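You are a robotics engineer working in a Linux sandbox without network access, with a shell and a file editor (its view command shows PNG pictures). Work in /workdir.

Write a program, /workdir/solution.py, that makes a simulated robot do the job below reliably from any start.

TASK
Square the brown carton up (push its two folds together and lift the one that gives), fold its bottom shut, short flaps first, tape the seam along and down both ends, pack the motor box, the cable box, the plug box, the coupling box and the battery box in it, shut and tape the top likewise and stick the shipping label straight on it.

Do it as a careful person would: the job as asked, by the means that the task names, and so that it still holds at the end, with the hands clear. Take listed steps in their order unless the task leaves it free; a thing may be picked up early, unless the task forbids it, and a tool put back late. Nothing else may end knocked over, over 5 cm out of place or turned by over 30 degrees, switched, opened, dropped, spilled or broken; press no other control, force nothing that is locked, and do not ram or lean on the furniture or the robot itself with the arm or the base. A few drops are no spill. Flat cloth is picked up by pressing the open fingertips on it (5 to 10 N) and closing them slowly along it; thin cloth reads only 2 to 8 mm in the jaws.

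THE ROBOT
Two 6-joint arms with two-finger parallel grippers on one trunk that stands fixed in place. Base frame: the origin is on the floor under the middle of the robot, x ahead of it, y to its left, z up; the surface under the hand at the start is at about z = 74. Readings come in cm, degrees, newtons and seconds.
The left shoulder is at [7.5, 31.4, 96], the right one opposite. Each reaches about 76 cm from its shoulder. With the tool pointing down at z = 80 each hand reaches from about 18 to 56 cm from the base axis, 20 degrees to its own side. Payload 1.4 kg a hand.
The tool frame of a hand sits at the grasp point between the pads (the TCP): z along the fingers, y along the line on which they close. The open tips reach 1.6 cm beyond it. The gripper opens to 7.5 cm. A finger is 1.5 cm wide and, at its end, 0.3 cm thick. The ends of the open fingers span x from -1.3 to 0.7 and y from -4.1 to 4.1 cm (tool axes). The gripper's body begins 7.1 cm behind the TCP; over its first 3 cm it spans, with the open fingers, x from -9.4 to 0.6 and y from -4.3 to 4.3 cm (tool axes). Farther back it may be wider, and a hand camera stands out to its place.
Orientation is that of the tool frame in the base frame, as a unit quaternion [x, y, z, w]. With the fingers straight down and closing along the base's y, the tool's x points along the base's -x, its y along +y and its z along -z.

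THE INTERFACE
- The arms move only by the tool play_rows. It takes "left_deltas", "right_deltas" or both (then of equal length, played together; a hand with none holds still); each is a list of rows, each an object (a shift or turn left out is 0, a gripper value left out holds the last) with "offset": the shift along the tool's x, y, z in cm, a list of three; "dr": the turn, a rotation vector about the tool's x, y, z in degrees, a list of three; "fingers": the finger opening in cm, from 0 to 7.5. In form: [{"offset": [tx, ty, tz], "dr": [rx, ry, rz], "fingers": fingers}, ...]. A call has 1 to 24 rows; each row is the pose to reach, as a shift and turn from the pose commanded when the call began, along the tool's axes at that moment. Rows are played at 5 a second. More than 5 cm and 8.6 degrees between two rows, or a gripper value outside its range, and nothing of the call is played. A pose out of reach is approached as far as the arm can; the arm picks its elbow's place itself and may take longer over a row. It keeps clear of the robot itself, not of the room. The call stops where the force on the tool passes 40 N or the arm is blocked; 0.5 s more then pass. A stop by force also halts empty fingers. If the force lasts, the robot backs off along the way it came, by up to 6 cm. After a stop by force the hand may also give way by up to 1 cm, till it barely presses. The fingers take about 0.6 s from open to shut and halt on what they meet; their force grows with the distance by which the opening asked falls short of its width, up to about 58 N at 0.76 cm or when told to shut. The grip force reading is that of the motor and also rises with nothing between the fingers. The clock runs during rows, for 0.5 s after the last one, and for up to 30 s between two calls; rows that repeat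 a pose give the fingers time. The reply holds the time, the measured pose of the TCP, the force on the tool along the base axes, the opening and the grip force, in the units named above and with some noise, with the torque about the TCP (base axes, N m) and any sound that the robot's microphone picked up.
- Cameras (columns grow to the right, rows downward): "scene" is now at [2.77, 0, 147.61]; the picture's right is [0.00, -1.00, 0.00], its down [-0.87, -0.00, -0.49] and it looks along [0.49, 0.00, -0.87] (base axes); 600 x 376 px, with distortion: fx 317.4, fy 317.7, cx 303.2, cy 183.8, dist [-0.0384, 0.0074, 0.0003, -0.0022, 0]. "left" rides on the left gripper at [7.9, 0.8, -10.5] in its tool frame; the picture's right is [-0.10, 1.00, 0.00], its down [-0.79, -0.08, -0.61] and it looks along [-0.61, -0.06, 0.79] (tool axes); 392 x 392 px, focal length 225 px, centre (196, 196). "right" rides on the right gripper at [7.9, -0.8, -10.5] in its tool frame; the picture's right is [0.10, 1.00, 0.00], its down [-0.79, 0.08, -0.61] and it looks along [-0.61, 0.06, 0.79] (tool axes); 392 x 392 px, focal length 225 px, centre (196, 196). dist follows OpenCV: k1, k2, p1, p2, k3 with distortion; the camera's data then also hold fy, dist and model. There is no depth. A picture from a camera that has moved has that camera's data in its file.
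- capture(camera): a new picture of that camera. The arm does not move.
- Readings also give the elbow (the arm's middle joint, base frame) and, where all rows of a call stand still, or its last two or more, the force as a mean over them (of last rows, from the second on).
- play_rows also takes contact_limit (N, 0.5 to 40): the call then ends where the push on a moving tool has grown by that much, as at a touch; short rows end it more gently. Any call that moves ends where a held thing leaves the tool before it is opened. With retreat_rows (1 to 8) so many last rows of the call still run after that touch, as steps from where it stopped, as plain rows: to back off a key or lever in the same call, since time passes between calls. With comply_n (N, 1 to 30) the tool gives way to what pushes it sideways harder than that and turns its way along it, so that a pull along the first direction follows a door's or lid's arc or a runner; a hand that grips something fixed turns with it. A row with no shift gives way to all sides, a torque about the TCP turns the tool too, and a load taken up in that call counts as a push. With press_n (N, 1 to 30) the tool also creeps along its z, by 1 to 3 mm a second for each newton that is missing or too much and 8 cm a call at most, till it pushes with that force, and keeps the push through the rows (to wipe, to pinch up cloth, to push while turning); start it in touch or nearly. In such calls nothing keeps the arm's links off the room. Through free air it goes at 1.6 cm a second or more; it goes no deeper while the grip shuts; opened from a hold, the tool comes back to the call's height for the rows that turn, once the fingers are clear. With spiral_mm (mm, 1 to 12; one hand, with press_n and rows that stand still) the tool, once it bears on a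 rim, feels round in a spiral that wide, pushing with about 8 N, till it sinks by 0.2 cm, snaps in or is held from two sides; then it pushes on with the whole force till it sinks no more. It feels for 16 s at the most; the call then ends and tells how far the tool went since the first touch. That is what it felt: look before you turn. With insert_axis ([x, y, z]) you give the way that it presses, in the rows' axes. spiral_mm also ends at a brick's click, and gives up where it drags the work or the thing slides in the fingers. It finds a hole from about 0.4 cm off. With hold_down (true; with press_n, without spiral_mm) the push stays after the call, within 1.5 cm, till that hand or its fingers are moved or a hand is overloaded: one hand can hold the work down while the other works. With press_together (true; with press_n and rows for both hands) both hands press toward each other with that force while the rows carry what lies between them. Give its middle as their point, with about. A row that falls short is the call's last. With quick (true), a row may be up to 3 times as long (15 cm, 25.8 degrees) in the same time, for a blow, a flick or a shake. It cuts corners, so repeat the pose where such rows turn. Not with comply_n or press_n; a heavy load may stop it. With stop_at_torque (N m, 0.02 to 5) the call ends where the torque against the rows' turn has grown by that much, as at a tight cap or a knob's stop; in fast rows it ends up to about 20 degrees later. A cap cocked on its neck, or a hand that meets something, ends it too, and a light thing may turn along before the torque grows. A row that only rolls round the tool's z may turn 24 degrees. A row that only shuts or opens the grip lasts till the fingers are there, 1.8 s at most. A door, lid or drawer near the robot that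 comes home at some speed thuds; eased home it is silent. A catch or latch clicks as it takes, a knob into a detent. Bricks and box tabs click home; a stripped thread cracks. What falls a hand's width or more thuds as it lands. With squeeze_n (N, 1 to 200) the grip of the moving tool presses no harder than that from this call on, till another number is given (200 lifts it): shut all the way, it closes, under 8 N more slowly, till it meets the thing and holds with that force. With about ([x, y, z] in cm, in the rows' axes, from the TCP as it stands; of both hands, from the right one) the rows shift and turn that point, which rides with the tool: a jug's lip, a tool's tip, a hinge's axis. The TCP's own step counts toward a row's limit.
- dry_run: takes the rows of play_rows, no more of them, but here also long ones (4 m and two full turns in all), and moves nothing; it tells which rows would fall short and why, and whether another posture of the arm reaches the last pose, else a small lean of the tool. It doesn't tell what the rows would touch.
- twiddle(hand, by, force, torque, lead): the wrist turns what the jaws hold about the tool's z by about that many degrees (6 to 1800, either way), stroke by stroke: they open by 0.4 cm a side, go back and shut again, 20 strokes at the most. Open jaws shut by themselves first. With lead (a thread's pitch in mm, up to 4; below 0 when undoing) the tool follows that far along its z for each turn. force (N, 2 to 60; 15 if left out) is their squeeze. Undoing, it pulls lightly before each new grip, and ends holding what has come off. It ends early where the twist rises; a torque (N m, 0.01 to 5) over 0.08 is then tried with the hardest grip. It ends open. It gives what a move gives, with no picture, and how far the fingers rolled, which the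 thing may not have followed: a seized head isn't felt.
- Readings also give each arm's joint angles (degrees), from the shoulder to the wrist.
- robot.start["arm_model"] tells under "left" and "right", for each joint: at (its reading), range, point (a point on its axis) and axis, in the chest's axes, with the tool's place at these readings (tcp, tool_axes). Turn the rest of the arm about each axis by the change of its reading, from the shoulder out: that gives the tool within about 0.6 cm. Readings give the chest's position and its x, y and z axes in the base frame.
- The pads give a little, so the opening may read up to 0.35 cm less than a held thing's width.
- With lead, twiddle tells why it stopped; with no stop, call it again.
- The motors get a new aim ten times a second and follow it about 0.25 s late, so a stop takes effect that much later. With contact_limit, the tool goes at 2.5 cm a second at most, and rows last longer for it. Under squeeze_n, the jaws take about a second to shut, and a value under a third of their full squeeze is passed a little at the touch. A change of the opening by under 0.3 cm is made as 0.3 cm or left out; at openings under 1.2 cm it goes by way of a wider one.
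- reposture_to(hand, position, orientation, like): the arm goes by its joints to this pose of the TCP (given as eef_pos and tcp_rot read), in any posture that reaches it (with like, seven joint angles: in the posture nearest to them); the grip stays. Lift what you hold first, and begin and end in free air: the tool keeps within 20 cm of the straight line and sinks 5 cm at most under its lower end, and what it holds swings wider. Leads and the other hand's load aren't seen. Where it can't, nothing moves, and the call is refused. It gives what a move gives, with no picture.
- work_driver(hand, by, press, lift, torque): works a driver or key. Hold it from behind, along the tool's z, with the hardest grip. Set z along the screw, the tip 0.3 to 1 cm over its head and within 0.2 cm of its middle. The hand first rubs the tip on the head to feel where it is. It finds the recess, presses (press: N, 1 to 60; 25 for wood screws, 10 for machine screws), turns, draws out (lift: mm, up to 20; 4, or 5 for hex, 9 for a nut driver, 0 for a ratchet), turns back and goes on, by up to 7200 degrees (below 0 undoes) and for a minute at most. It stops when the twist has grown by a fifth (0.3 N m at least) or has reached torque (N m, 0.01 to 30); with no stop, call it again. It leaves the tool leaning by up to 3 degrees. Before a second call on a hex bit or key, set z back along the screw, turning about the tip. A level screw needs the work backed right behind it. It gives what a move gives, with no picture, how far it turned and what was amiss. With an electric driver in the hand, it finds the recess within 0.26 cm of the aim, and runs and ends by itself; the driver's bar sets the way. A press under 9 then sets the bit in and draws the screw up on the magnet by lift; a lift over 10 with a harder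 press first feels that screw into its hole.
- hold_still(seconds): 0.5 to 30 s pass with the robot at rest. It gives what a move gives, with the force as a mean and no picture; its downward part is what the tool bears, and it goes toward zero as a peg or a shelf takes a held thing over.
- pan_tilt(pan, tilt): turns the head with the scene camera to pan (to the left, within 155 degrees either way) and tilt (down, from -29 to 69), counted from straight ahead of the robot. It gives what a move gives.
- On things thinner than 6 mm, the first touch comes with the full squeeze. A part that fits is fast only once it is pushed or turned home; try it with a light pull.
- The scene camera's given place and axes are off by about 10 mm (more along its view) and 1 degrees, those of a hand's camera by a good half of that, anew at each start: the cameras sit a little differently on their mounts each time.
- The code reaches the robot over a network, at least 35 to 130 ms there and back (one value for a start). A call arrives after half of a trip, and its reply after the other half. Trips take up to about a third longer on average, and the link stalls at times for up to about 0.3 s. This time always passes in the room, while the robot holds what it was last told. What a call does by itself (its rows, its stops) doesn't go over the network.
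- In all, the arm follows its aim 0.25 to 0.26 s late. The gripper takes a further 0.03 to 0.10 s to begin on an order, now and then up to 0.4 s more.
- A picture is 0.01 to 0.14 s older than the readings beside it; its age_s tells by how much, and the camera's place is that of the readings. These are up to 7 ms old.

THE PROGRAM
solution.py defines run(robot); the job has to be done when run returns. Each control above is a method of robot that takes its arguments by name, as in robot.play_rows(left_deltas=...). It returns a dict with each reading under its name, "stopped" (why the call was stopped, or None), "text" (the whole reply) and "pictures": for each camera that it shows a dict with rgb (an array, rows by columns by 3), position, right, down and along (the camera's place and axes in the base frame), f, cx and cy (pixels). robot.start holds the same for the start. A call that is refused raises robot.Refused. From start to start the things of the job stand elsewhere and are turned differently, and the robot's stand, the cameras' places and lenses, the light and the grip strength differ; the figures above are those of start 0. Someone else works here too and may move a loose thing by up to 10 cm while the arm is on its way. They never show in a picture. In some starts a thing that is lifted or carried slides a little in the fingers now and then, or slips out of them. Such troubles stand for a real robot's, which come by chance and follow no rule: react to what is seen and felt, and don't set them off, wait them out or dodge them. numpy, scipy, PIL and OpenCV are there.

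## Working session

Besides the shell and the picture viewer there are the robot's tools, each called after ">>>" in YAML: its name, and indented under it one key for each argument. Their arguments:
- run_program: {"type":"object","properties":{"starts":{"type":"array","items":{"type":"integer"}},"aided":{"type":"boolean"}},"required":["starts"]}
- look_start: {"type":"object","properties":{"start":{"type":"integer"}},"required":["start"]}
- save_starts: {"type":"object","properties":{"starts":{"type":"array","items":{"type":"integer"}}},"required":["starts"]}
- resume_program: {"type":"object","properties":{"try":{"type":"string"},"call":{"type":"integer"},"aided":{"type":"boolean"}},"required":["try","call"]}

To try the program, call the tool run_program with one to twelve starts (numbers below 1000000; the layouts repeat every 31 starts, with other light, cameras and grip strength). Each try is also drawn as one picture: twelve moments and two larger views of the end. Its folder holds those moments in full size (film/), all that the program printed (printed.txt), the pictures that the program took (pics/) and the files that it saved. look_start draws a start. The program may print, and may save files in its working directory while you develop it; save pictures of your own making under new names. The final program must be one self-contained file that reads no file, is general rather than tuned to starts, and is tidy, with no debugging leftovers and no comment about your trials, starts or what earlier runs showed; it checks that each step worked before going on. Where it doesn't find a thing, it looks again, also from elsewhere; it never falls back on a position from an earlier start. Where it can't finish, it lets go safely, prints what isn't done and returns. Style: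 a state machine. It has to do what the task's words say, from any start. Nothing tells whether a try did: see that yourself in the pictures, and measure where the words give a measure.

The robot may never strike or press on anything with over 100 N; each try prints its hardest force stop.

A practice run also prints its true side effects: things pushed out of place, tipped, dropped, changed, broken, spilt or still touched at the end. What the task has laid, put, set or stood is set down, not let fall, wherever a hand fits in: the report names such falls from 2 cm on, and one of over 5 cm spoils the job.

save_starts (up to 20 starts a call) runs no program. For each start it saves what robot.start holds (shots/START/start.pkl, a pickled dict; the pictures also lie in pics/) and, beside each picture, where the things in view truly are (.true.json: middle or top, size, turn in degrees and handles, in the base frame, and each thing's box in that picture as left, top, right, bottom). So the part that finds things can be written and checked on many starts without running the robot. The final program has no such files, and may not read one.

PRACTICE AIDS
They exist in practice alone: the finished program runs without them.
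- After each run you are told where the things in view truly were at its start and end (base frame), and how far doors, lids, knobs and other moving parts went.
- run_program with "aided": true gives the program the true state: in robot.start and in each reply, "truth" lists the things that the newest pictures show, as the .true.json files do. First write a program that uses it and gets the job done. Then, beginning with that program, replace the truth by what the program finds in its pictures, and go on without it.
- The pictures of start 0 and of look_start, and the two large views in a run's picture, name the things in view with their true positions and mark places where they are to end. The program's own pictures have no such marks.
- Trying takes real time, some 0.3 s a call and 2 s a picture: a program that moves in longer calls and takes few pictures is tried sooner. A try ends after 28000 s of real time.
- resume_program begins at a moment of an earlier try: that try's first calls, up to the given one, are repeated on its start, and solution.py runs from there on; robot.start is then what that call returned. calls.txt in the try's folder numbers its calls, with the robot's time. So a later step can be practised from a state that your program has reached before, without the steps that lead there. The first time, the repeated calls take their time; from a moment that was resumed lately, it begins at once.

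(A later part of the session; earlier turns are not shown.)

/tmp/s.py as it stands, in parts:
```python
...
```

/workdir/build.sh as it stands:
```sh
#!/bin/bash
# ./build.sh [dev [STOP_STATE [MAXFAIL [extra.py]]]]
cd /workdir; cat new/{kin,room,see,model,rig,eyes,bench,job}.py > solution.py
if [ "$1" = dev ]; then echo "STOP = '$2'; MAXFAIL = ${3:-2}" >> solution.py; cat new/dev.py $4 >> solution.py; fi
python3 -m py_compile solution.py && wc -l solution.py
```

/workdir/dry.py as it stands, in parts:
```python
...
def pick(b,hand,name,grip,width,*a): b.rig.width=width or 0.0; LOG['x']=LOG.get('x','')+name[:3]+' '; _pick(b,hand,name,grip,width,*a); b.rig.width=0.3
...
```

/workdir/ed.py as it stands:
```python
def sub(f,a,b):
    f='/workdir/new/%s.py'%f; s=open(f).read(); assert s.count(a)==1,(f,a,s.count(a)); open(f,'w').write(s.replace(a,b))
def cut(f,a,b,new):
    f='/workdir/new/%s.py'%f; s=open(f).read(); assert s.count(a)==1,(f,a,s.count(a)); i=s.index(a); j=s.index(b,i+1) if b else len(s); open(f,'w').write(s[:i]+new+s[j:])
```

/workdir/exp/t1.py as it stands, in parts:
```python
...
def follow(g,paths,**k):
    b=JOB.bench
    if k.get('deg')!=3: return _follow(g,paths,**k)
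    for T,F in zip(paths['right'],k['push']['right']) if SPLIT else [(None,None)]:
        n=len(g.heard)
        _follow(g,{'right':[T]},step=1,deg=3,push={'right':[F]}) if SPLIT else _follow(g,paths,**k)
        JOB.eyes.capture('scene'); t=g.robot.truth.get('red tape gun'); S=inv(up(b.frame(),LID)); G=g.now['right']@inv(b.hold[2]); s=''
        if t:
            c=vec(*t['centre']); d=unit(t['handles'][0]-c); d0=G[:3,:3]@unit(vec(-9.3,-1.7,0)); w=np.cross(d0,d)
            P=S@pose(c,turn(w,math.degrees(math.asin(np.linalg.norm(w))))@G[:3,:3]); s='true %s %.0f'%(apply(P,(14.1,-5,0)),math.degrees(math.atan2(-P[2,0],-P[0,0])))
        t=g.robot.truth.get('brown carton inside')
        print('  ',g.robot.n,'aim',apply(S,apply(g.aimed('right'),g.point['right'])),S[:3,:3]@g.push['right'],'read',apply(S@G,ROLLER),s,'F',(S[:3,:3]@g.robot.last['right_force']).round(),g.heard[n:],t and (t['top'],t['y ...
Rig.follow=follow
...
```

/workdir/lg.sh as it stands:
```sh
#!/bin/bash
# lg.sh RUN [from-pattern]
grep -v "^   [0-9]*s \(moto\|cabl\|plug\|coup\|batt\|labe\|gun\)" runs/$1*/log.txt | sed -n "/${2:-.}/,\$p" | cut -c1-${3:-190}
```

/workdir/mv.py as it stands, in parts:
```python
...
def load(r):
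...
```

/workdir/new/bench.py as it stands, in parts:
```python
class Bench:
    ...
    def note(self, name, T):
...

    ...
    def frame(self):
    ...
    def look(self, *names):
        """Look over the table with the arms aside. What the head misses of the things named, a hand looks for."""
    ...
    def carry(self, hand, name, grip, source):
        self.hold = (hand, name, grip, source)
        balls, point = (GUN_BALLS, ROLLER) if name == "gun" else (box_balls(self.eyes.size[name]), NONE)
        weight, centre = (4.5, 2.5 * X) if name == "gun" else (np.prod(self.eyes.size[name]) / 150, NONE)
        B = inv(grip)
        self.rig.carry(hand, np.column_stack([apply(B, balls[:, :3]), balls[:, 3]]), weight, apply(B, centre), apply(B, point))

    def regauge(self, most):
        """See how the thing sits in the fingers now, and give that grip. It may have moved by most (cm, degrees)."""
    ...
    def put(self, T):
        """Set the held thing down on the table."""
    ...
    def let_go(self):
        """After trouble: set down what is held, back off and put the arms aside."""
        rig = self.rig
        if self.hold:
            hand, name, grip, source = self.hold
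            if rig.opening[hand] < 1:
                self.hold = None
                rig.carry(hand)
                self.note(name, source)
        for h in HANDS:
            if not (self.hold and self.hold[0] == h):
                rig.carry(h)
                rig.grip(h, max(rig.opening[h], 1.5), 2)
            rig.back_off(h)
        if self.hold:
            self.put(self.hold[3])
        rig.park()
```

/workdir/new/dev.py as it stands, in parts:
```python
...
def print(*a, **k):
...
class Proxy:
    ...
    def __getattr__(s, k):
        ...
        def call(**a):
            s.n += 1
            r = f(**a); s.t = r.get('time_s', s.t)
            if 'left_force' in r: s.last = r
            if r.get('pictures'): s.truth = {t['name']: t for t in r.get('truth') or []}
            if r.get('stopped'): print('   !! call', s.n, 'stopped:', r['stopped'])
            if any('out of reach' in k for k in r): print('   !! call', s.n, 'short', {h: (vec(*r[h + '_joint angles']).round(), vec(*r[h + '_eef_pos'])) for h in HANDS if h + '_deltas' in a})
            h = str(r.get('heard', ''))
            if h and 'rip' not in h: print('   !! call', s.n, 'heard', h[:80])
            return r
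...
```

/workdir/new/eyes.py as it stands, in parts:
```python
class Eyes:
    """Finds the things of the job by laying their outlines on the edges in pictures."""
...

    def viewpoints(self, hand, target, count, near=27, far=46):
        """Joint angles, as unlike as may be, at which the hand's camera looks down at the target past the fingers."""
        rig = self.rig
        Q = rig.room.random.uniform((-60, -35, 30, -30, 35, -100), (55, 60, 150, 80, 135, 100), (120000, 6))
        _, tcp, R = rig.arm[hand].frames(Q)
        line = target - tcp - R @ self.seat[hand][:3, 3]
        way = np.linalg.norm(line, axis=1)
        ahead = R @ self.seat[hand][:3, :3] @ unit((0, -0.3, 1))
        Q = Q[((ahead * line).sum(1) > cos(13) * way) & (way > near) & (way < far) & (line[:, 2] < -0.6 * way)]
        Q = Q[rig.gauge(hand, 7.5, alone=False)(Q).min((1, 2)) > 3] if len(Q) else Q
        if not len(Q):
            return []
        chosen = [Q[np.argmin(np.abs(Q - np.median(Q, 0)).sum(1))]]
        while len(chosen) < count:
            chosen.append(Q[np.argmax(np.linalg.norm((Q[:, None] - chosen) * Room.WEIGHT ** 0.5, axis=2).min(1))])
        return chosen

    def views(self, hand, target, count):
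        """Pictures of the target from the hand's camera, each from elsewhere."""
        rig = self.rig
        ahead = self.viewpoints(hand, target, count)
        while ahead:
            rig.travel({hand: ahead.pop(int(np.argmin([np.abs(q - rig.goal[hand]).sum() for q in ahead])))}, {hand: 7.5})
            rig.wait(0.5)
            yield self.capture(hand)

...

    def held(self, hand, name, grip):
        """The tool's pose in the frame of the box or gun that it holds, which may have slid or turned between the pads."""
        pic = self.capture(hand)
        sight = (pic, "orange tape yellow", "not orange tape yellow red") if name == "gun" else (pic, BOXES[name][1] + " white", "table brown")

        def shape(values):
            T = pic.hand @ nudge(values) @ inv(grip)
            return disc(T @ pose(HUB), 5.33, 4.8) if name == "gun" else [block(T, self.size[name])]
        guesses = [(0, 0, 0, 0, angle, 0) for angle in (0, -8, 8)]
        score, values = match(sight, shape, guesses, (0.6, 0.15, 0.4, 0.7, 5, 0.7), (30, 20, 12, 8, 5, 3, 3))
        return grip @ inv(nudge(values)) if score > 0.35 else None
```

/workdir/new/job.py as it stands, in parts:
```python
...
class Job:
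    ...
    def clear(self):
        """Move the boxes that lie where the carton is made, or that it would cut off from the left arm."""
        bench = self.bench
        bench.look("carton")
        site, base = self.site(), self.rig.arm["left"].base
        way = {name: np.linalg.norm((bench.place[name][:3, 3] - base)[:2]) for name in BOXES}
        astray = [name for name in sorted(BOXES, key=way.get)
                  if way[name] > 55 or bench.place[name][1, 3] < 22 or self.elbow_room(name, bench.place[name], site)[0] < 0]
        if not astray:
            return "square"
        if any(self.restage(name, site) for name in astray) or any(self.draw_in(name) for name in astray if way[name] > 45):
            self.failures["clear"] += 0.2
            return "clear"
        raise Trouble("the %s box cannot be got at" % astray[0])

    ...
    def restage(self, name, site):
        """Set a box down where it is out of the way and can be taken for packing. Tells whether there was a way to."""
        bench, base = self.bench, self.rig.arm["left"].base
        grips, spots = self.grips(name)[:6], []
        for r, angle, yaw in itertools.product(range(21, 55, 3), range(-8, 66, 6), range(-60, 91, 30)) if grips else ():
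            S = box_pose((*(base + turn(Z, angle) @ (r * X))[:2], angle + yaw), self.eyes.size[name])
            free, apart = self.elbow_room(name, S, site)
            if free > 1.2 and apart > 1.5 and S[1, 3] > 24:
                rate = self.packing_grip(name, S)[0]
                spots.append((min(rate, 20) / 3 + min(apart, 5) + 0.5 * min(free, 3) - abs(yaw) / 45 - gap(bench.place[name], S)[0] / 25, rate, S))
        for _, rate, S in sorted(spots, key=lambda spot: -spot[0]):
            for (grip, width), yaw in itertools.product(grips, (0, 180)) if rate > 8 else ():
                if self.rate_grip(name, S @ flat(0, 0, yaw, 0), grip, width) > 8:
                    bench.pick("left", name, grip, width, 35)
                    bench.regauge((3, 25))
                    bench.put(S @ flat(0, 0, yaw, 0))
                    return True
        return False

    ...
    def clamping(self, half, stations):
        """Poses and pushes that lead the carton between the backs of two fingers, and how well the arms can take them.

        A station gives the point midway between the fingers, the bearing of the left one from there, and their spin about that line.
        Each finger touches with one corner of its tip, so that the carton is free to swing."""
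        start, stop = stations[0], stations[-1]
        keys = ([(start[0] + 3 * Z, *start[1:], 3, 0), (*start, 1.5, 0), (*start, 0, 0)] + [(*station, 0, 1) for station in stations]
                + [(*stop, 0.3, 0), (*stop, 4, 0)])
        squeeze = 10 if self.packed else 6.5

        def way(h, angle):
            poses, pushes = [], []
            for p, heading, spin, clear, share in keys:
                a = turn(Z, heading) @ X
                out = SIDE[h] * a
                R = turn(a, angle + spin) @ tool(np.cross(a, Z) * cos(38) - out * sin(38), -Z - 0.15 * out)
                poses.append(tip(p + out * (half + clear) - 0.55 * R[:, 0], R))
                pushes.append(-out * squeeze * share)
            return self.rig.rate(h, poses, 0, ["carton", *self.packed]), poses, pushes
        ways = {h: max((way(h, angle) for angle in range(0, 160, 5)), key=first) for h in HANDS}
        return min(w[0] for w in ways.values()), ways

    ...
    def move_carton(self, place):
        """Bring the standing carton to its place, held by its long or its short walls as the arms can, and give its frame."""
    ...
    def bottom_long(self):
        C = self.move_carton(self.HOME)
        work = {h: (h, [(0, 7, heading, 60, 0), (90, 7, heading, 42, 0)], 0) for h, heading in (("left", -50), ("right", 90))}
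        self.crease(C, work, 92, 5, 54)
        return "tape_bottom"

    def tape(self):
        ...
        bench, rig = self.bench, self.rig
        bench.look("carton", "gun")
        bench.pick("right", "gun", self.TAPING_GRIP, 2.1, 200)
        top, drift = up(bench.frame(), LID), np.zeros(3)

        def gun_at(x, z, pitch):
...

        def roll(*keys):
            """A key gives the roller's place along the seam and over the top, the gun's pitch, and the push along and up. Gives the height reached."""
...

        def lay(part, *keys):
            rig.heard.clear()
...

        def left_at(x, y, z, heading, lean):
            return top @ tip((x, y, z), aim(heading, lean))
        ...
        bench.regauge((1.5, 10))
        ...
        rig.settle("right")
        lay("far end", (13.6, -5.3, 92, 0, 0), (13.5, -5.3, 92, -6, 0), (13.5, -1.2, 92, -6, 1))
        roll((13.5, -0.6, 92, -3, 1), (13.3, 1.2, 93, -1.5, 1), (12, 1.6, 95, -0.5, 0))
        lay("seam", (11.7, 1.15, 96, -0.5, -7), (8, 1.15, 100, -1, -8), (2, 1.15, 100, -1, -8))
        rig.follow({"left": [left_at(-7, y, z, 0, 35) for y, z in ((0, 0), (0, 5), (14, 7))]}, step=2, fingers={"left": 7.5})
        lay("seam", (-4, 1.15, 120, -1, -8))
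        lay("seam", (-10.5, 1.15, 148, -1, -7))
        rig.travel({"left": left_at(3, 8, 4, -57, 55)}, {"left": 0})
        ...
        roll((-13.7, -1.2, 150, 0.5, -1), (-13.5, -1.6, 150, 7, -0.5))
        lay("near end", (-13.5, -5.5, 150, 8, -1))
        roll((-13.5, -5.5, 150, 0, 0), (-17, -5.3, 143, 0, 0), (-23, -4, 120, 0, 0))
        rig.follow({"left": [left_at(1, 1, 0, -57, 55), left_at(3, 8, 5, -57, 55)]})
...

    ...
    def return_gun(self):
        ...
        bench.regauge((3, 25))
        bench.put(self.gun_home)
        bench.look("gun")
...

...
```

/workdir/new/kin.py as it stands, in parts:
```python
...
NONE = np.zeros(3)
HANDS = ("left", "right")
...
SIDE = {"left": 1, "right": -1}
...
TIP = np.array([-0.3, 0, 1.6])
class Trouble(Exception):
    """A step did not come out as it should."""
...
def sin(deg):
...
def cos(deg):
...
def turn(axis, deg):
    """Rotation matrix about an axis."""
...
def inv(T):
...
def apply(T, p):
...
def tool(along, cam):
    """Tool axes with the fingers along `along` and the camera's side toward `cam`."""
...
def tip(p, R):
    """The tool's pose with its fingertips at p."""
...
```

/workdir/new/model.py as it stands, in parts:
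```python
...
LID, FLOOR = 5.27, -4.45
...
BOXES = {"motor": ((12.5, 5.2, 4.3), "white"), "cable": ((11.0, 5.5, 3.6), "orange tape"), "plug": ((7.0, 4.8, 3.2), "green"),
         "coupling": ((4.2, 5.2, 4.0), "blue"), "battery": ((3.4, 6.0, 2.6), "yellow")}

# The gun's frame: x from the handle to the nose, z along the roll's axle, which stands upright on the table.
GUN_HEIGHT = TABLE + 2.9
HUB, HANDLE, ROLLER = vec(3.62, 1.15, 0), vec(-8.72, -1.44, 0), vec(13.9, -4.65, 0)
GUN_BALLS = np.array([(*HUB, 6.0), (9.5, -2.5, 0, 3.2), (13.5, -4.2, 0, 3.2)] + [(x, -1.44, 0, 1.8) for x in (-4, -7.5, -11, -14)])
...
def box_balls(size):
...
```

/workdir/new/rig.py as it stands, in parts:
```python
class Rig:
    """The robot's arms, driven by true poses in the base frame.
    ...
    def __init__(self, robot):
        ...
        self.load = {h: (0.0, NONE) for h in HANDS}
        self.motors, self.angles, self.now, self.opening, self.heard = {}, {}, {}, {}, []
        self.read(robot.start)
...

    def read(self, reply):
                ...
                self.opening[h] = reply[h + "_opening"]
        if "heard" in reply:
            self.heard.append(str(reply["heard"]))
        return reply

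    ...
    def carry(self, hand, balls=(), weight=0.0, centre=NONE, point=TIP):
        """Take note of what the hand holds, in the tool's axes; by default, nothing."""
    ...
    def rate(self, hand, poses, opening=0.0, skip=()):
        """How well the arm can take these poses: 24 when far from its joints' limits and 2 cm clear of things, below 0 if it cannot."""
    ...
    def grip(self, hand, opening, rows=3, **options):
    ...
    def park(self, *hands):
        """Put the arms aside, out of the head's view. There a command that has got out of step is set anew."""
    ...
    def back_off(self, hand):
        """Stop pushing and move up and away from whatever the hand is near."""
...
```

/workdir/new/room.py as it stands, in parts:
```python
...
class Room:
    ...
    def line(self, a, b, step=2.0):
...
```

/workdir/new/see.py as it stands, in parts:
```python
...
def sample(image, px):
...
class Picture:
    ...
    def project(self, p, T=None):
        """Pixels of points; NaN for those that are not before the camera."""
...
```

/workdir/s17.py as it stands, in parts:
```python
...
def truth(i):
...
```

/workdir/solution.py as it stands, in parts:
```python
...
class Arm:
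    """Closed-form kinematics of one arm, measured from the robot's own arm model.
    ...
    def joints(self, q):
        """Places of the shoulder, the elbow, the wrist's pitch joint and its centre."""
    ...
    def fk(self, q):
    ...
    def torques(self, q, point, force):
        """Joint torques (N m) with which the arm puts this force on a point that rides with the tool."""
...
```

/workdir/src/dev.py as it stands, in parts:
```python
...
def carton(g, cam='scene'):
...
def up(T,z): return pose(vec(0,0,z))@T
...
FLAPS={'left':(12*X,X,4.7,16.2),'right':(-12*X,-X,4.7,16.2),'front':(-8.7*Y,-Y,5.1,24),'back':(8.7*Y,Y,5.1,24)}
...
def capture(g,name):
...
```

View /workdir/view/a.png

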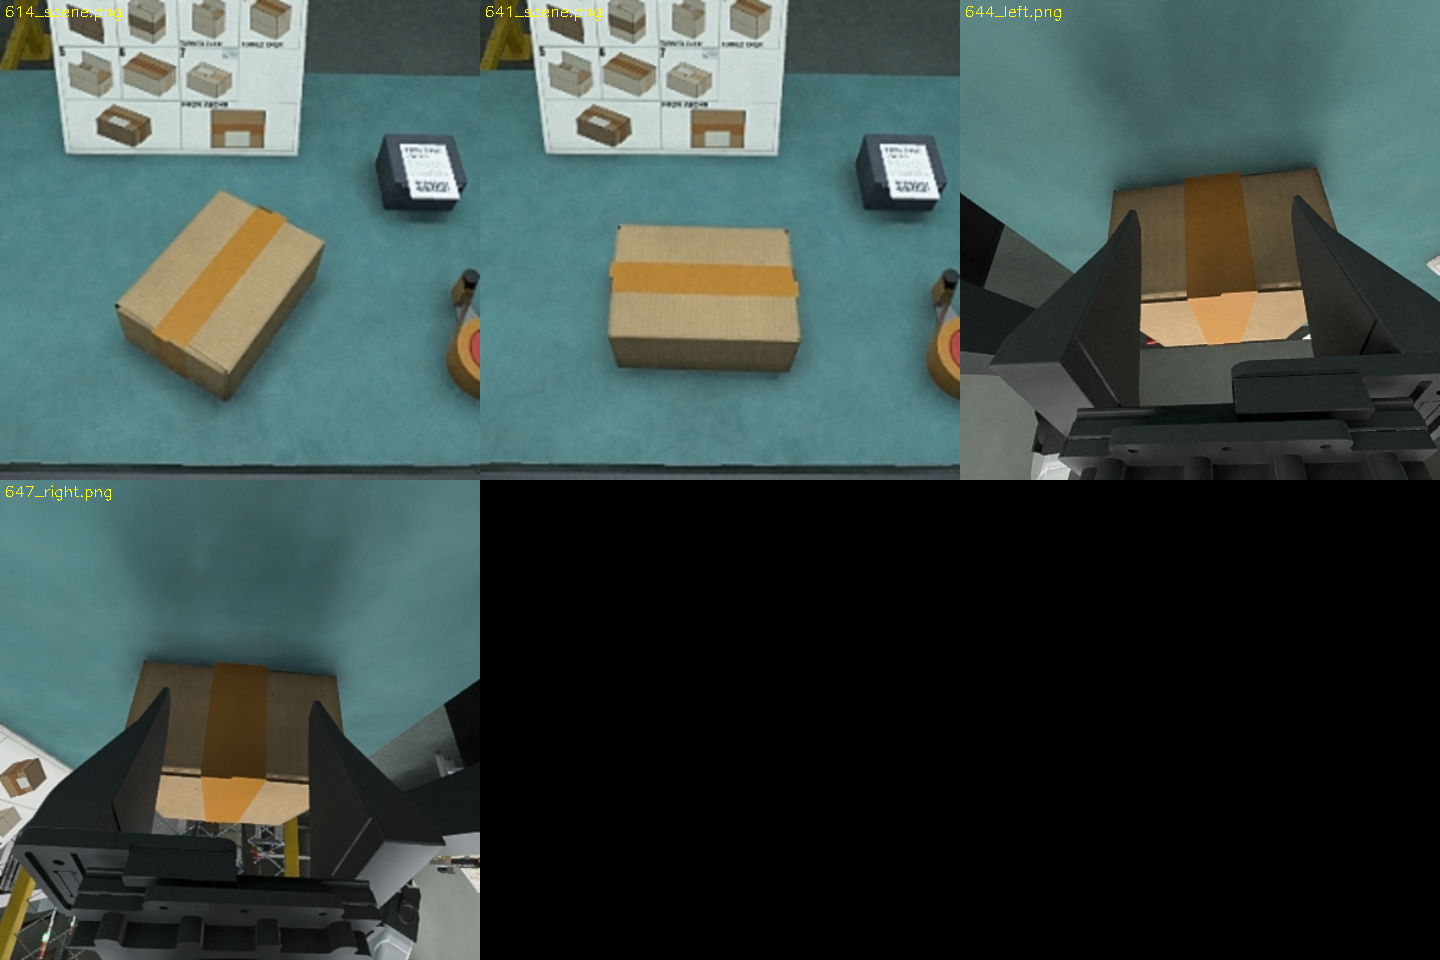

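```bash
cd /workdir; cat > /tmp/e.py <<'EOF'
from ed import *
cut('job', "        def lay(part", "        def left_at(", "")
sub('job', """        bench.look("carton", "gun")
        bench.pick("right", "gun", self.TAPING_GRIP""", """        self.move_carton(self.HOME)
        bench.look("gun")
        bench.pick("right", "gun", self.TAPING_GRIP""")
cut('job', """        lay("far end",""", "        rig.follow({\"left\": [left_at(-7, y, z", """        roll((13.6, -5.3, 92, 0, 0), (13.5, -5.3, 92, -7, 0), (13.5, -1.7, 92, -7, 0.7))
        roll((13.5, -1.5, 92, -1.5, 0.7), (13.4, 1.2, 93, -1, 0.7), (12, 1.6, 95, -0.5, 0))
        if abs(roll((11.7, 1.15, 96, -0.5, -7), (8, 1.15, 100, -1, -8), (2, 1.15, 100, -1, -8)) - 1.15) > 1.5:
            raise Trouble("the roller does not run on the seam")
""")
sub('job', """lay("seam", (-4, 1.15, 120, -1, -8))""", "roll((-4, 1.15, 120, -1, -8))")
sub('job', """lay("seam", (-10.5, 1.15, 148, -1, -7))""", "roll((-10.5, 1.15, 148, -1, -7))")
sub('job', """        lay("near end", (-13.5, -5.5, 150, 8, -1))
        roll((-13.5, -5.5, 150, 0, 0), (-17, -5.3,""", """        roll((-13.5, -5.1, 150, 8, -0.7))
        roll((-13.5, -5.1, 150, 0, 0), (-17, -5,""")
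sub('job', """        bench.look("carton")
        if min(bench.carton[4::2]) < 80:
            raise Trouble("the tape does not hold the flaps")
""", """        self.check_tape()

    def check_tape(self):
        bench, eyes = self.bench, self.eyes
        top = up(bench.look("carton"), LID)
        if min(bench.carton[4::2]) < 78 or not eyes.taped(eyes.capture("scene"), apply(top, np.outer(range(-10, 11, 2), X)), top[:3, 1]):
            raise Trouble("the tape does not hold the whole seam")
        for hand, end in (("left", "near"), ("right", "far")):
            out, distance, _ = FLAPS[end]
            points = apply(top, [out * (distance + 0.2) - depth * Z for depth in (1.3, 2.5, 3.7)])
            if not any(eyes.taped(pic, points, top[:3, 1]) for pic in eyes.views(hand, points[1], 3, top[:3, :3] @ out)):
                raise Trouble("there is no tape down the %s end" % end)
""")
sub('eyes', '''    def viewpoints(self, hand, target, count, near=27, far=46):
        """Joint angles, as unlike as may be, at which the hand's camera looks down at the target past the fingers."""''',
'''    def viewpoints(self, hand, target, count, face):
        """Joint angles, as unlike as may be, at which the hand's camera looks past the fingers at a target that faces this way."""''')
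sub('eyes', "(way > near) & (way < far) & (line[:, 2] < -0.6 * way)]", "(way > 27) & (way < 46) & (line @ face < -(0.45 + 0.15 * face[2]) * way)]")
sub('eyes', "def views(self, hand, target, count):", "def views(self, hand, target, count, face=Z):")
sub('eyes', "ahead = self.viewpoints(hand, target, count)", "ahead = self.viewpoints(hand, target, count, face)")
sub('eyes', "    def held(self", '''    def taped(self, pic, points, across):
        """Whether there is tape at all of these points: it shows less blue than the card on either side of it."""
        blue = sample(pic.tint[..., 1], pic.project(points[:, None] + np.outer((-5.5, 5.5, -1.2, 0, 1.2), across)))
        return (blue[:, :2].min(1) - blue[:, 2:].min(1)).min() > 0.12

    def held(self''')
cut('bench', "        if self.hold:\n            hand, name, grip, source = self.hold\n            if rig.opening", None, '''        if self.hold:
            hand, name, _, source = self.hold
            if rig.opening[hand] > 1:
                rig.back_off(hand)
                self.put(source)
            self.hold = None
            self.note(name, source)
        for h in HANDS:
            rig.carry(h)
            rig.grip(h, max(rig.opening[h], 1.5), 2)
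            rig.back_off(h)
        rig.park()
''')
sub('rig', ", self.opening, self.heard = {}, {}, {}, {}, []", ", self.opening = {}, {}, {}, {}")
sub('rig', """        if "heard" in reply:
            self.heard.append(str(reply["heard"]))
""", "")
EOF
python3 /tmp/e.py; cat >> new/dev.py <<'EOF'
_taped = Eyes.taped
def taped(e, pic, points, across):
    blue = sample(pic.tint[..., 1], pic.project(points[:, None] + np.outer((-5.5, 5.5, -1.2, 0, 1.2), across)))
    print('   %d taped' % e.rig.robot.n, (100 * (blue[:, :2].min(1) - blue[:, 2:].min(1))).round())
    return _taped(e, pic, points, across)
Eyes.taped = taped
EOF
sed -i "s/            if h and 'rip' not in h: print('   !! call', s.n, 'heard', h\[:80\])/            if h.replace('rip', '').replace('snap', '').strip(', '): print('   !! call', s.n, 'heard', h[:80])/" new/dev.py
sed -i 's/n=len(g.heard)/pass/; s/g.heard\[n:\]/g.robot.last.get("heard")/' exp/t1.py
cat > exp/t5.py <<'EOF'

def patch(job): job.check_tape()
_follow = Rig.follow
def follow(g, paths, **k):
    _follow(g, paths, **k)
    if JOB.state == 'label' and 'right' in paths and g.opening['right'] < 2 or JOB.state == 'label' and list(paths) == ['left']:
        JOB.eyes.capture('scene'); t = g.robot.truth.get('shipping label'); S = inv(up(JOB.bench.frame(), LID))
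        print('  ', g.robot.n, *['%s %s' % (h, apply(S, apply(g.now[h], TIP))) for h in paths], t and (apply(S, t['centre']), round(t['yaw'] - JOB.bench.carton[2])))
Rig.follow = follow
_p = patch
def patch(job): globals()['JOB'] = job; _p(job)
EOF
./build.sh dev none 1 "exp/t5.py"
```

```text
1900 solution.py
```

>>> resume_program:
  try: "076_start48"
  call: 553
  aided: true

```text
start 48: the program ran to its end; ended at 1086 s after 121 calls; force stops 0; side effects: none; picture: runs/078_start48/film.png
truly, at the start (base frame, cm): brown carton middle [39.0, 8.5, 74.2], turned -90.0 degrees; motor box middle [26.4, 36.3, 76.1], turned -177.0 degrees; brown carton inside top [34.5, 8.5, 82.8], turned -90.0 degrees; cable box middle [61.4, 12.4, 75.8], turned 146.0 degrees; plug box middle [38.8, 33.5, 75.6], turned -85.0 degrees; coupling box middle [60.5, 40.1, 76.0], turned -95.0 degrees; battery box middle [65.4, 28.4, 75.3], turned -27.0 degrees; shipping label middle [64.5, -33.0, 81.5], turned -90.0 degrees; brown carton back bottom flap middle [29.6, -8.5, 75.2], turned to 0.0 degrees (shut 90.0, open 0.0); brown carton front bottom flap middle [29.6, 8.5, 74.2], turned to 0.0 degrees (shut 90.0, open 0.0); brown carton left bottom flap middle [30.0, 12.0, 74.9], turned to 0.0 degrees (shut 90.0, open 0.0); brown carton back wall middle [39.0, -8.5, 75.2], turned to 178.0 degrees (shut 90.0, open 0.0); brown carton left wall middle [39.0, 12.0, 74.9], turned to 2.0 degrees (shut 90.0, open 0.0); brown carton left top flap middle [48.0, 12.0, 74.9], turned to 0.0 degrees (shut 90.0, open 0.0); brown carton back top flap middle [48.4, -8.5, 75.2], turned to 0.0 degrees (shut 90.0, open 0.0); brown carton front top flap middle [48.4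, 8.5, 74.2], turned to 0.0 degrees (shut 90.0, open 0.0)
truly, at the end (base frame, cm): brown carton middle [50.7, -5.3, 79.2], turned -161.0 degrees; shipping label middle [64.5, -33.0, 81.5], turned -90.0 degrees; red tape gun middle [40.1, -35.7, 76.9], turned 10.0 degrees
truly, parts that move: brown carton back bottom flap turns from 90 (shut) to 0 (open) degrees: 0 at the start, 0 to 0 on the way, 0 at the end; brown carton front bottom flap turns from 90 (shut) to 0 (open) degrees: 0 at the start, 0 to 0 on the way, 0 at the end; brown carton left bottom flap turns from 90 (shut) to 0 (open) degrees: 0 at the start, 0 to 0 on the way, 0 at the end; brown carton back wall turns from 90 (shut) to 0 (open) degrees: 178 at the start, 92.2 to 178 on the way, 92.3 at the end; brown carton left wall turns from 90 (shut) to 0 (open) degrees: 2 at the start, 2 to 87.8 on the way, 87.8 at the end; brown carton left top flap turns from 90 (shut) to 0 (open) degrees: 0 at the start, 0 to 90 on the way, 89.9 at the end; brown carton back top flap turns from 90 (shut) to 0 (open) degrees: 0 at the start, 0 to 90.3 on the way, 90.1 at the end; brown carton front top flap turns from 90 (shut) to 0 (open) degrees: 0 at the start, 0 to 90.2 on the way, 90.1 at the end
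563/928 return_gun; 586/962 label; Could not stick the label on: the carton does not come to its place.
674/1086 label;
```

```bash
cd /workdir; ./lg.sh 078
```

```text
   554s carton [ 43   0 -33  88  88  92  90  90]  q0.87
   555 taped [43. 46. 50. 52. 54. 54. 58. 59. 61. 61. 60.]
   558 taped [45. 42. 41.]
   562 taped [22. 27. 25.]
[563 t=928] return_gun cpu2
   566s carton [ 43   0 -33  88  88  93  91  90]  q0.87
   568H gun(32 -40 35)e(0.6 -0.1 0.0 2) q0.79
   576 held gun - q0.09
   585s carton [ 43   0 -33  88  88  94  91  90]  q0.87
[586 t=962] label cpu4
   587s carton [ 43   0 -33  88  88  95  91  90]  q0.88
   591 left [ 0.3 10.5 -3. ] right [  0.4 -10.5  -3. ] (array([ 36.3, -16. ,  -3. ]), -57)
   593 left [ 0.2  8.4 -3.1] right [ 0.3 -8.6 -2.8] (array([ 36.3, -16. ,  -3. ]), -57)
   595 left [-4.6 10.  -2.7] right [ 9.3 -0.1 -3.3] (array([ 36.3, -16. ,  -3. ]), -57)
   597 left [-8.  12.2 -3. ] right [14.2 -1.5 -3. ] (array([ 36.3, -16. ,  -3. ]), -57)
   599s carton [47  3 19 87 93 96 91 90]  q0.84
   606 left [ 0.  10.5 -3.2] right [  0.1 -10.4  -3.1] (array([  4.6, -39.6,  -3. ]), -109)
   611 left [ 0.2  8.6 -2.6] right [ 0.4 -8.5 -2.4] (array([  4.6, -39.6,  -3. ]), -109)
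   613 left [ 0.2  8.7 -2.6] right [ 0.6 -8.4 -2.5] (array([  4.6, -39.6,  -3. ]), -109)
   615 left [-0.4 12.8 -3. ] right [  2.5 -13.3  -2.9] (array([  4.6, -39.6,  -3. ]), -109)
   617s carton [47  3 19 86 94 97 91 90]  q0.86
   624 left [ 0.3 10.6 -3. ] right [  0.1 -10.4  -3.2] (array([  4.6, -39.6,  -3. ]), -109)
   628 left [ 0.1  8.6 -2.6] right [ 0.3 -8.5 -2.7] (array([  4.6, -39.6,  -3. ]), -109)
   630 left [ 0.1  8.7 -2.6] right [ 0.4 -8.4 -2.7] (array([  4.6, -39.6,  -3. ]), -109)
   632 left [-0.5 12.7 -3. ] right [  2.4 -13.3  -2.9] (array([  4.6, -39.6,  -3. ]), -109)
   634s carton [47  3 19 87 94 98 91 90]  q0.86
   641 left [-0.1 10.6 -3.2] right [  0.1 -10.2  -3.1] (array([  4.5, -39.6,  -3. ]), -109)
   645 left [ 0.2  8.6 -2.8] right [ 0.2 -8.5 -2.8] (array([  4.5, -39.6,  -3. ]), -109)
   647 left [ 0.2  8.7 -2.6] right [ 0.3 -8.3 -3. ] (array([  4.5, -39.6,  -3. ]), -109)
   649 left [-0.5 12.8 -3.2] right [  2.4 -13.4  -2.8] (array([  4.5, -39.6,  -3. ]), -109)
   651s carton [47  3 19 87 94 99 91 90]  q0.86
   657 left [ 0.4 10.5 -2.9] right [  0.1 -10.4  -3.1] (array([  4.4, -39.6,  -3. ]), -109)
   662 left [ 0.1  8.6 -2.8] right [ 0.4 -8.6 -2.7] (array([  4.4, -39.6,  -3. ]), -109)
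   664 left [ 0.   8.7 -2.7] right [ 0.5 -8.3 -2.8] (array([  4.4, -39.6,  -3. ]), -109)
   666 left [-0.4 12.8 -3.1] right [  2.4 -13.4  -3. ] (array([  4.4, -39.6,  -3. ]), -109)
Could not stick the label on: the carton does not come to its place.
   669 left [ 0.5 12.7 -0.7] (array([ -0.3, -39.6,  -3. ]), -115)
   672 right [  0.5 -13.4  -0.8] (array([ -0.3, -39.6,  -3. ]), -115)
[674 t=1086] label cpu17
```

```bash
cd /workdir; ./build.sh; python3 - <<'EOF'
from mv import *
import solution as S, pickle, collections
st=pickle.load(open('shots/48/start.pkl','rb'))
arm={h:S.Arm(st['arm_model'][h],np.array(st['chest position'])) for h in S.HANDS}
R=S.Rig
W=collections.defaultdict(list); L=[]
for x in load('075'):
    if np.any(x['push']): continue
    a=arm[x['h']]; q=x['angles']; t=a.torques(q,a.fk(q)[:3,3],S.Z)
    own=a.torques(q,S.apply(a.fk(q),(-2,0,-11)),7.5*S.Z)+a.torques(q,a.joints(q)[1:3].mean(0),18*S.Z)*(0,1,1,0,0,0)
    e=x['rows'][-1]-x['motors']-(R.FRICTION+R.DRAG*np.abs(own+t*x['load']))*x['slack']+R.SAG
    A=t/R.STIFFNESS; k=np.abs(x['slack'])>0.9
    W[round(x['load'],2)].append((A[k]@e[k])/(A[k]@A[k]+1e-9))
    if x['load']==0: L.append(x['lag'])
for k,v in W.items(): print(k,len(v),np.percentile(v,(25,50,75)))
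print(np.std(L,0), np.percentile(np.linalg.norm(L,axis=1),(50,90,99)))
L=[x['lag'] for x in load('074') if x['load']==0 and not np.any(x['push'])]
print(np.std(L,0), np.percentile(np.linalg.norm(L,axis=1),(50,90,99)))
EOF
```

```text
1759 solution.py
0.0 108 [-0.29  0.04  0.42]
1.86 12 [3.13 4.92 5.42]
1.45 10 [1.32 1.78 2.3 ]
0.72 8 [0.7  0.85 1.18]
0.58 11 [0.47 0.75 1.26]
0.35 6 [0.31 0.37 0.44]
4.5 25 [3.4  4.27 5.22]
[0.23 0.2  0.4 ] [0.24 0.52 2.45]
[0.2  0.17 0.35] [0.32 0.7  0.95]
```

```bash
cd /workdir; cat > /tmp/e.py <<'EOF'
from ed import *
sub('model', """"coupling": ((4.2, 5.2, 4.0), "blue"), "battery": ((3.4, 6.0, 2.6), "yellow")}
""", """"coupling": ((4.2, 5.2, 4.0), "blue"), "battery": ((3.4, 6.0, 2.6), "yellow")}
WEIGHT = {"motor": 4.6, "cable": 1.8, "plug": 0.85, "coupling": 0.75, "battery": 0.35, "gun": 4.5}
""")
sub('bench', """        balls, point = (GUN_BALLS, ROLLER) if name == "gun" else (box_balls(self.eyes.size[name]), NONE)
        weight, centre = (4.5, 2.5 * X) if name == "gun" else (np.prod(self.eyes.size[name]) / 150, NONE)
""", """        balls, centre, point = (GUN_BALLS, 2.5 * X, ROLLER) if name == "gun" else (box_balls(self.eyes.size[name]), NONE, NONE)
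""")
sub('bench', "balls[:, 3]]), weight, apply", "balls[:, 3]]), WEIGHT[name], apply")
sub('job', "squeeze = 10 if self.packed else 6.5", "weight = sum(WEIGHT[name] for name in self.packed)")
sub('job', "pushes.append(-out * squeeze * share)", "pushes.append((0.45 * weight * Z * (share > 1) - (6.5 + 0.5 * weight) * out) * (share > 0))")
sub('job', """[(*station, 0, 1) for station in stations]
                + [(*stop, 0.3, 0)""", """[(*station, 0, 1) for station in stations]
                + [(*stop, 0.3, 0)""")
sub('job', "        bench.regauge((3, 25))\n        bench.put(self.gun_home)", "        bench.put(self.gun_home)")
EOF
python3 /tmp/e.py; python3 - <<'EOF'
import sys; sys.path.insert(0,'/workdir')
from ed import *
cut('job', "        keys = ([(start[0] + 3 * Z", "            return self.rig.rate(h, poses, 0, [\"carton\", *self.packed])", '''        weight = sum(WEIGHT[name] for name in self.packed)
        squeeze, lift = 6.5 + 0.5 * weight, 0.45 * weight
        keys = ([(start[0] + 3 * Z, *start[1:], 3, 0, 0), (*start, 1.5, 0, 0), (*start, 0, 0, 0), (*start, 0, squeeze, 0)]
                + [(*station, 0, squeeze, lift) for station in stations[1:-1]] + [(*stop, 0, squeeze, 0), (*stop, 0.3, 0, 0), (*stop, 4, 0, 0)])

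        def way(h, angle):
            poses, pushes = [], []
            for p, heading, spin, clear, inward, upward in keys:
                a = turn(Z, heading) @ X
                out = SIDE[h] * a
                R = turn(a, angle + spin) @ tool(np.cross(a, Z) * cos(38) - out * sin(38), -Z - 0.15 * out)
                poses.append(tip(p + out * (half + clear) - 0.55 * R[:, 0], R))
                pushes.append(upward * Z - inward * out)
''')
EOF
sed -i 's/^def patch(job): job.check_tape()/def patch(job): pass/; s/ or JOB.state == .label. and list(paths) == \[.left.\]:/ and len(paths) == 1 or JOB.state == "label" and list(paths) == ["left"]:/' exp/t5.py; ./build.sh dev none 1 "exp/t5.py"
```

```text
1900 solution.py
```

>>> resume_program:
  try: "078_start48"
  call: 586
  aided: true

```text
start 48: the program ran to its end; ended at 1059 s after 54 calls; force stops 0; side effects: none; picture: runs/079_start48/film.png
truly, at the start (base frame, cm): brown carton middle [39.0, 8.5, 74.2], turned -90.0 degrees; motor box middle [26.4, 36.3, 76.1], turned -177.0 degrees; brown carton inside top [34.5, 8.5, 82.8], turned -90.0 degrees; cable box middle [61.4, 12.4, 75.8], turned 146.0 degrees; plug box middle [38.8, 33.5, 75.6], turned -85.0 degrees; coupling box middle [60.5, 40.1, 76.0], turned -95.0 degrees; battery box middle [65.4, 28.4, 75.3], turned -27.0 degrees; shipping label middle [64.5, -33.0, 81.5], turned -90.0 degrees; brown carton back bottom flap middle [29.6, -8.5, 75.2], turned to 0.0 degrees (shut 90.0, open 0.0); brown carton front bottom flap middle [29.6, 8.5, 74.2], turned to 0.0 degrees (shut 90.0, open 0.0); brown carton left bottom flap middle [30.0, 12.0, 74.9], turned to 0.0 degrees (shut 90.0, open 0.0); brown carton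 back wall middle [39.0, -8.5, 75.2], turned to 178.0 degrees (shut 90.0, open 0.0); brown carton left wall middle [39.0, 12.0, 74.9], turned to 2.0 degrees (shut 90.0, open 0.0); brown carton left top flap middle [48.0, 12.0, 74.9], turned to 0.0 degrees (shut 90.0, open 0.0); brown carton back top flap middle [48.4, -8.5, 75.2], turned to 0.0 degrees (shut 90.0, open 0.0); brown carton front top flap middle [48.4, 8.5, 74.2], turned to 0.0 degrees (shut 90.0, open 0.0)
truly, at the end (base frame, cm): shipping label middle [50.6, -2.7, 84.5], turned -66.0 degrees; red tape gun middle [40.1, -35.7, 76.9], turned 10.0 degrees
truly, parts that move: brown carton back bottom flap turns from 90 (shut) to 0 (open) degrees: 0 at the start, 0 to 0 on the way, 0 at the end; brown carton front bottom flap turns from 90 (shut) to 0 (open) degrees: 0 at the start, 0 to 0 on the way, 0 at the end; brown carton left bottom flap turns from 90 (shut) to 0 (open) degrees: 0 at the start, 0 to 0 on the way, 0 at the end; brown carton back wall turns from 90 (shut) to 0 (open) degrees: 178 at the start, 92.2 to 178 on the way, 92.2 at the end; brown carton left wall turns from 90 (shut) to 0 (open) degrees: 2 at the start, 2 to 2 on the way, 2 at the end; brown carton left top flap turns from 90 (shut) to 0 (open) degrees: 0 at the start, 0 to 90 on the way, 89.9 at the end; brown carton back top flap turns from 90 (shut) to 0 (open) degrees: 0 at the start, 0 to 90.3 on the way, 90.1 at the end; brown carton front top flap turns from 90 (shut) to 0 (open) degrees: 0 at the start, 0 to 90.2 on the way, 90.2 at the end
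587/963 label; The carton is packed, taped and labelled.
```

```bash
cd /workdir; ./lg.sh 079
```

```text
[587 t=963] label cpu0
   588s carton [ 43   0 -33  88  88  95  91  90]  q0.87
   598s carton [49  3 27 86 88 96 91 90]  q0.86
   599s carton [49  3 27 86 88 96 91 90]  q0.86
   603H labe(64 -33 1)e(-0.2 0.4 -0.2 1) q0.91
   611 right [-12.1 -33.2   2.5] (array([ -9.6, -35.1,   0.3]), -117)
   616 right [-3.9 -4.6  0.9] (array([ 0.2, -5.3,  0.7]), -92)
   619 left [ 3.4 -4.4  0.3] (array([ 0.1, -5.3,  0.8]), -92)
   622 right [-9.  -4.5  4.1] (array([ 0. , -5.3,  0.1]), -92)
   624 left [ 1.  -4.5  2.9] (array([ 0. , -5.3, -0. ]), -92)
   628 left [-4.8 -4.4  1.1] (array([-0.3, -5.4, -0. ]), -93)
   630 left [ 4.7 -4.3  1.9] (array([-0.2, -5.4, -0. ]), -92)
   632 left [-4.5 -7.   0.7] (array([-0.4, -5.4, -0. ]), -93)
   634 left [ 4.6 -6.5  1.3] (array([-0.3, -5.5, -0. ]), -93)
   636 left [-4.6 -1.7  0.9] (array([-0.6, -5.6, -0. ]), -93)
   638 left [ 4.4 -1.4  1.4] (array([-0.5, -5.6, -0. ]), -93)
   640s carton [48  2 26 86 88 97 91 90]  q0.76
The carton is packed, taped and labelled.
```

```bash
cd /workdir; python3 - <<'EOF'
import cv2,glob,numpy as np
f=sorted(glob.glob('runs/079*/pics/*_scene.png'))
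a=cv2.imread(f[-1])[90:230,230:400]; b=cv2.imread(f[-10])[90:230,230:400]
r=cv2.imread(sorted(glob.glob('runs/079*/pics/*_right.png'))[-1])
film=cv2.imread('runs/079_start48/film.png')[600:1000,0:640]
l=cv2.imread('runs/079_start48/film.png')
cv2.imwrite('view/a.png',np.hstack([cv2.resize(x,(510,420),interpolation=cv2.INTER_CUBIC) for x in (b,a)]+[cv2.resize(r,(420,420))]))
EOF
ls view | head -30; cat start0/pics/000_scene.json | head -c 600
```

```text
a.png
b.png
{"position": [2.77, 0.0, 147.61], "right": [0.0001, -1.0, 0.0], "down": [-0.8689, -0.0001, -0.495], "along": [0.495, 0.0001, -0.8689], "f": 317.4, "cx": 303.2, "cy": 183.8, "fy": 317.7, "dist": [-0.0384, 0.0074, 0.0003, -0.0022, 0], "model": "radial", "age_s": 0.028}
```

View /workdir/view/a.png

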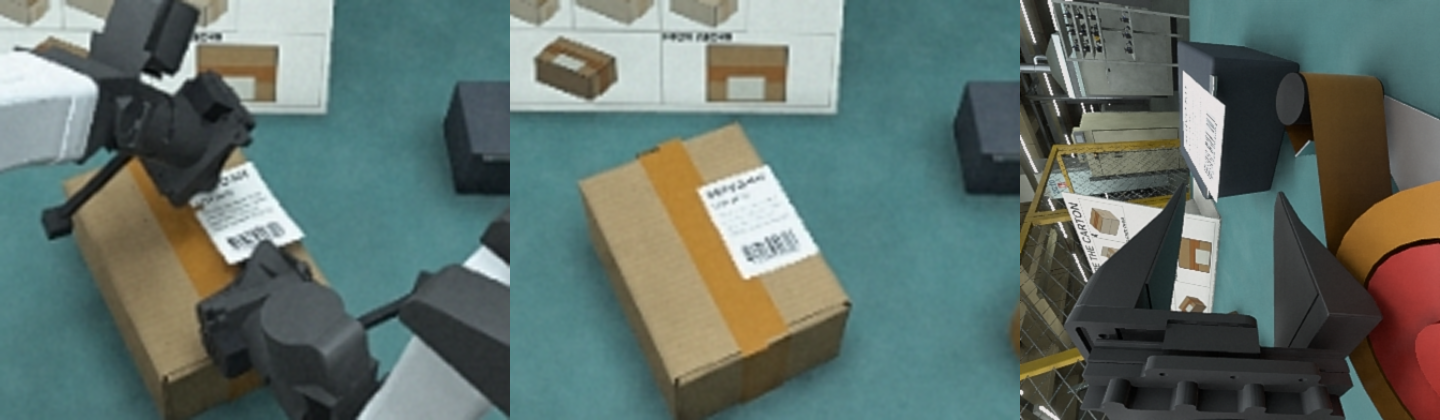

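View /workdir/runs/079_start48/film.png

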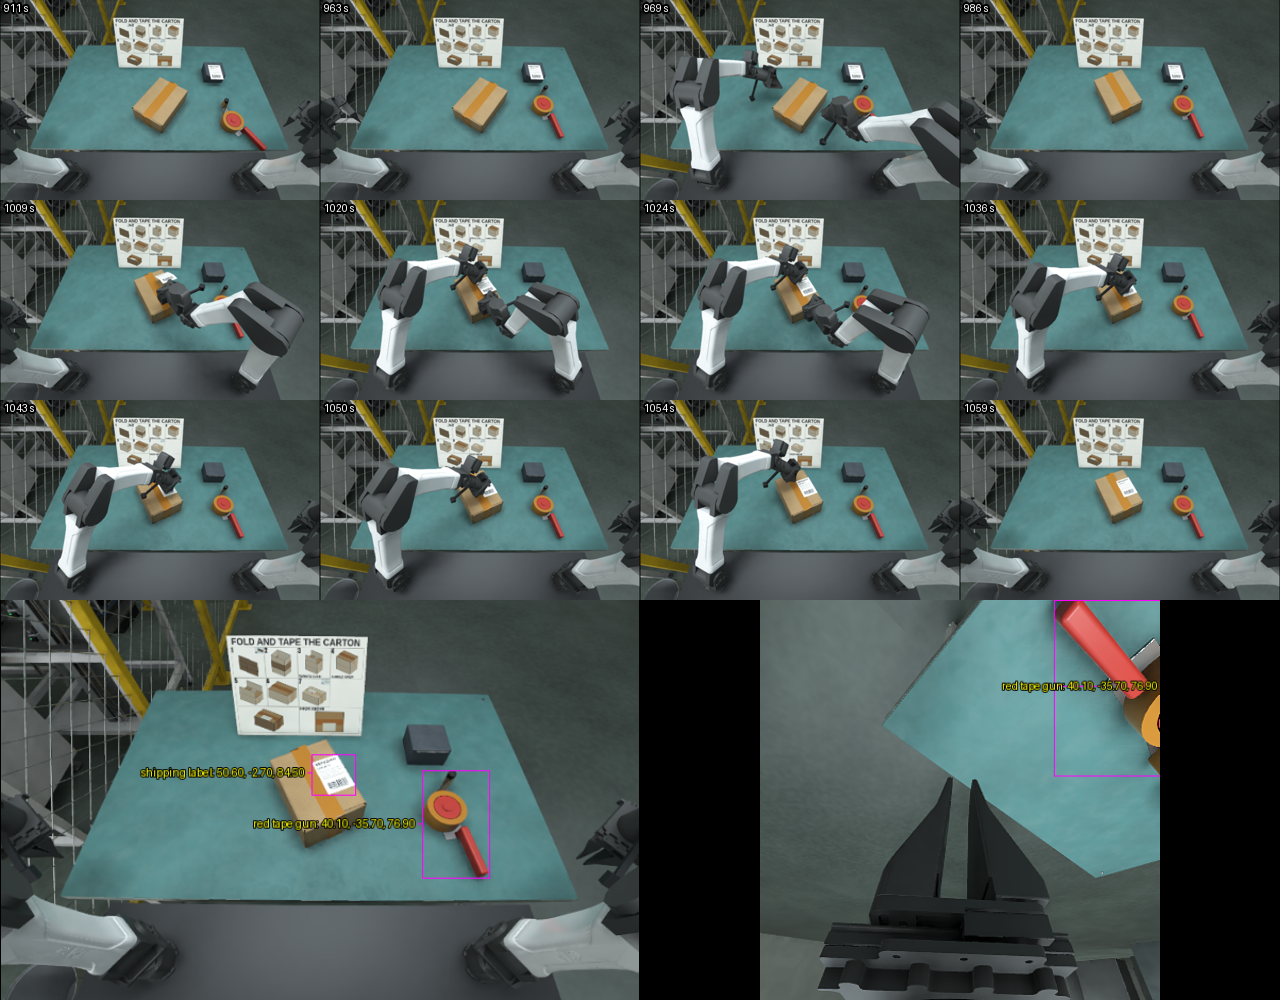

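```bash
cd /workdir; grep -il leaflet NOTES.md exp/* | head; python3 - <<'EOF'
import cv2,glob,numpy as np
# find the hand picture where the leaflet is largest
best=[]
for f in glob.glob('runs/0[0-2]*/pics/*_[lr]*.png')+glob.glob('runs/063*/pics/*_[lr]*.png'):
    im=cv2.imread(f); m=(im.min(2)>170).mean(); best.append((m,f))
best.sort(reverse=True); print(best[:6])
cv2.imwrite('view/a.png',np.hstack([cv2.resize(cv2.imread(f),(700,700),interpolation=cv2.INTER_CUBIC) for _,f in best[:2]]))
EOF
```

```text
[(np.float64(0.23217539566847148), 'runs/004_start1/pics/048_right.png'), (np.float64(0.10582830070803832), 'runs/004_start1/pics/032_right.png'), (np.float64(0.07397959183673469), 'runs/063_start36/pics/000_left.png'), (np.float64(0.07321168263223657), 'runs/004_start1/pics/011_right.png'), (np.float64(0.06923547480216577), 'runs/063_start33/pics/028_left.png'), (np.float64(0.0687213660974594), 'runs/003_start0/pics/000_left.png')]
```

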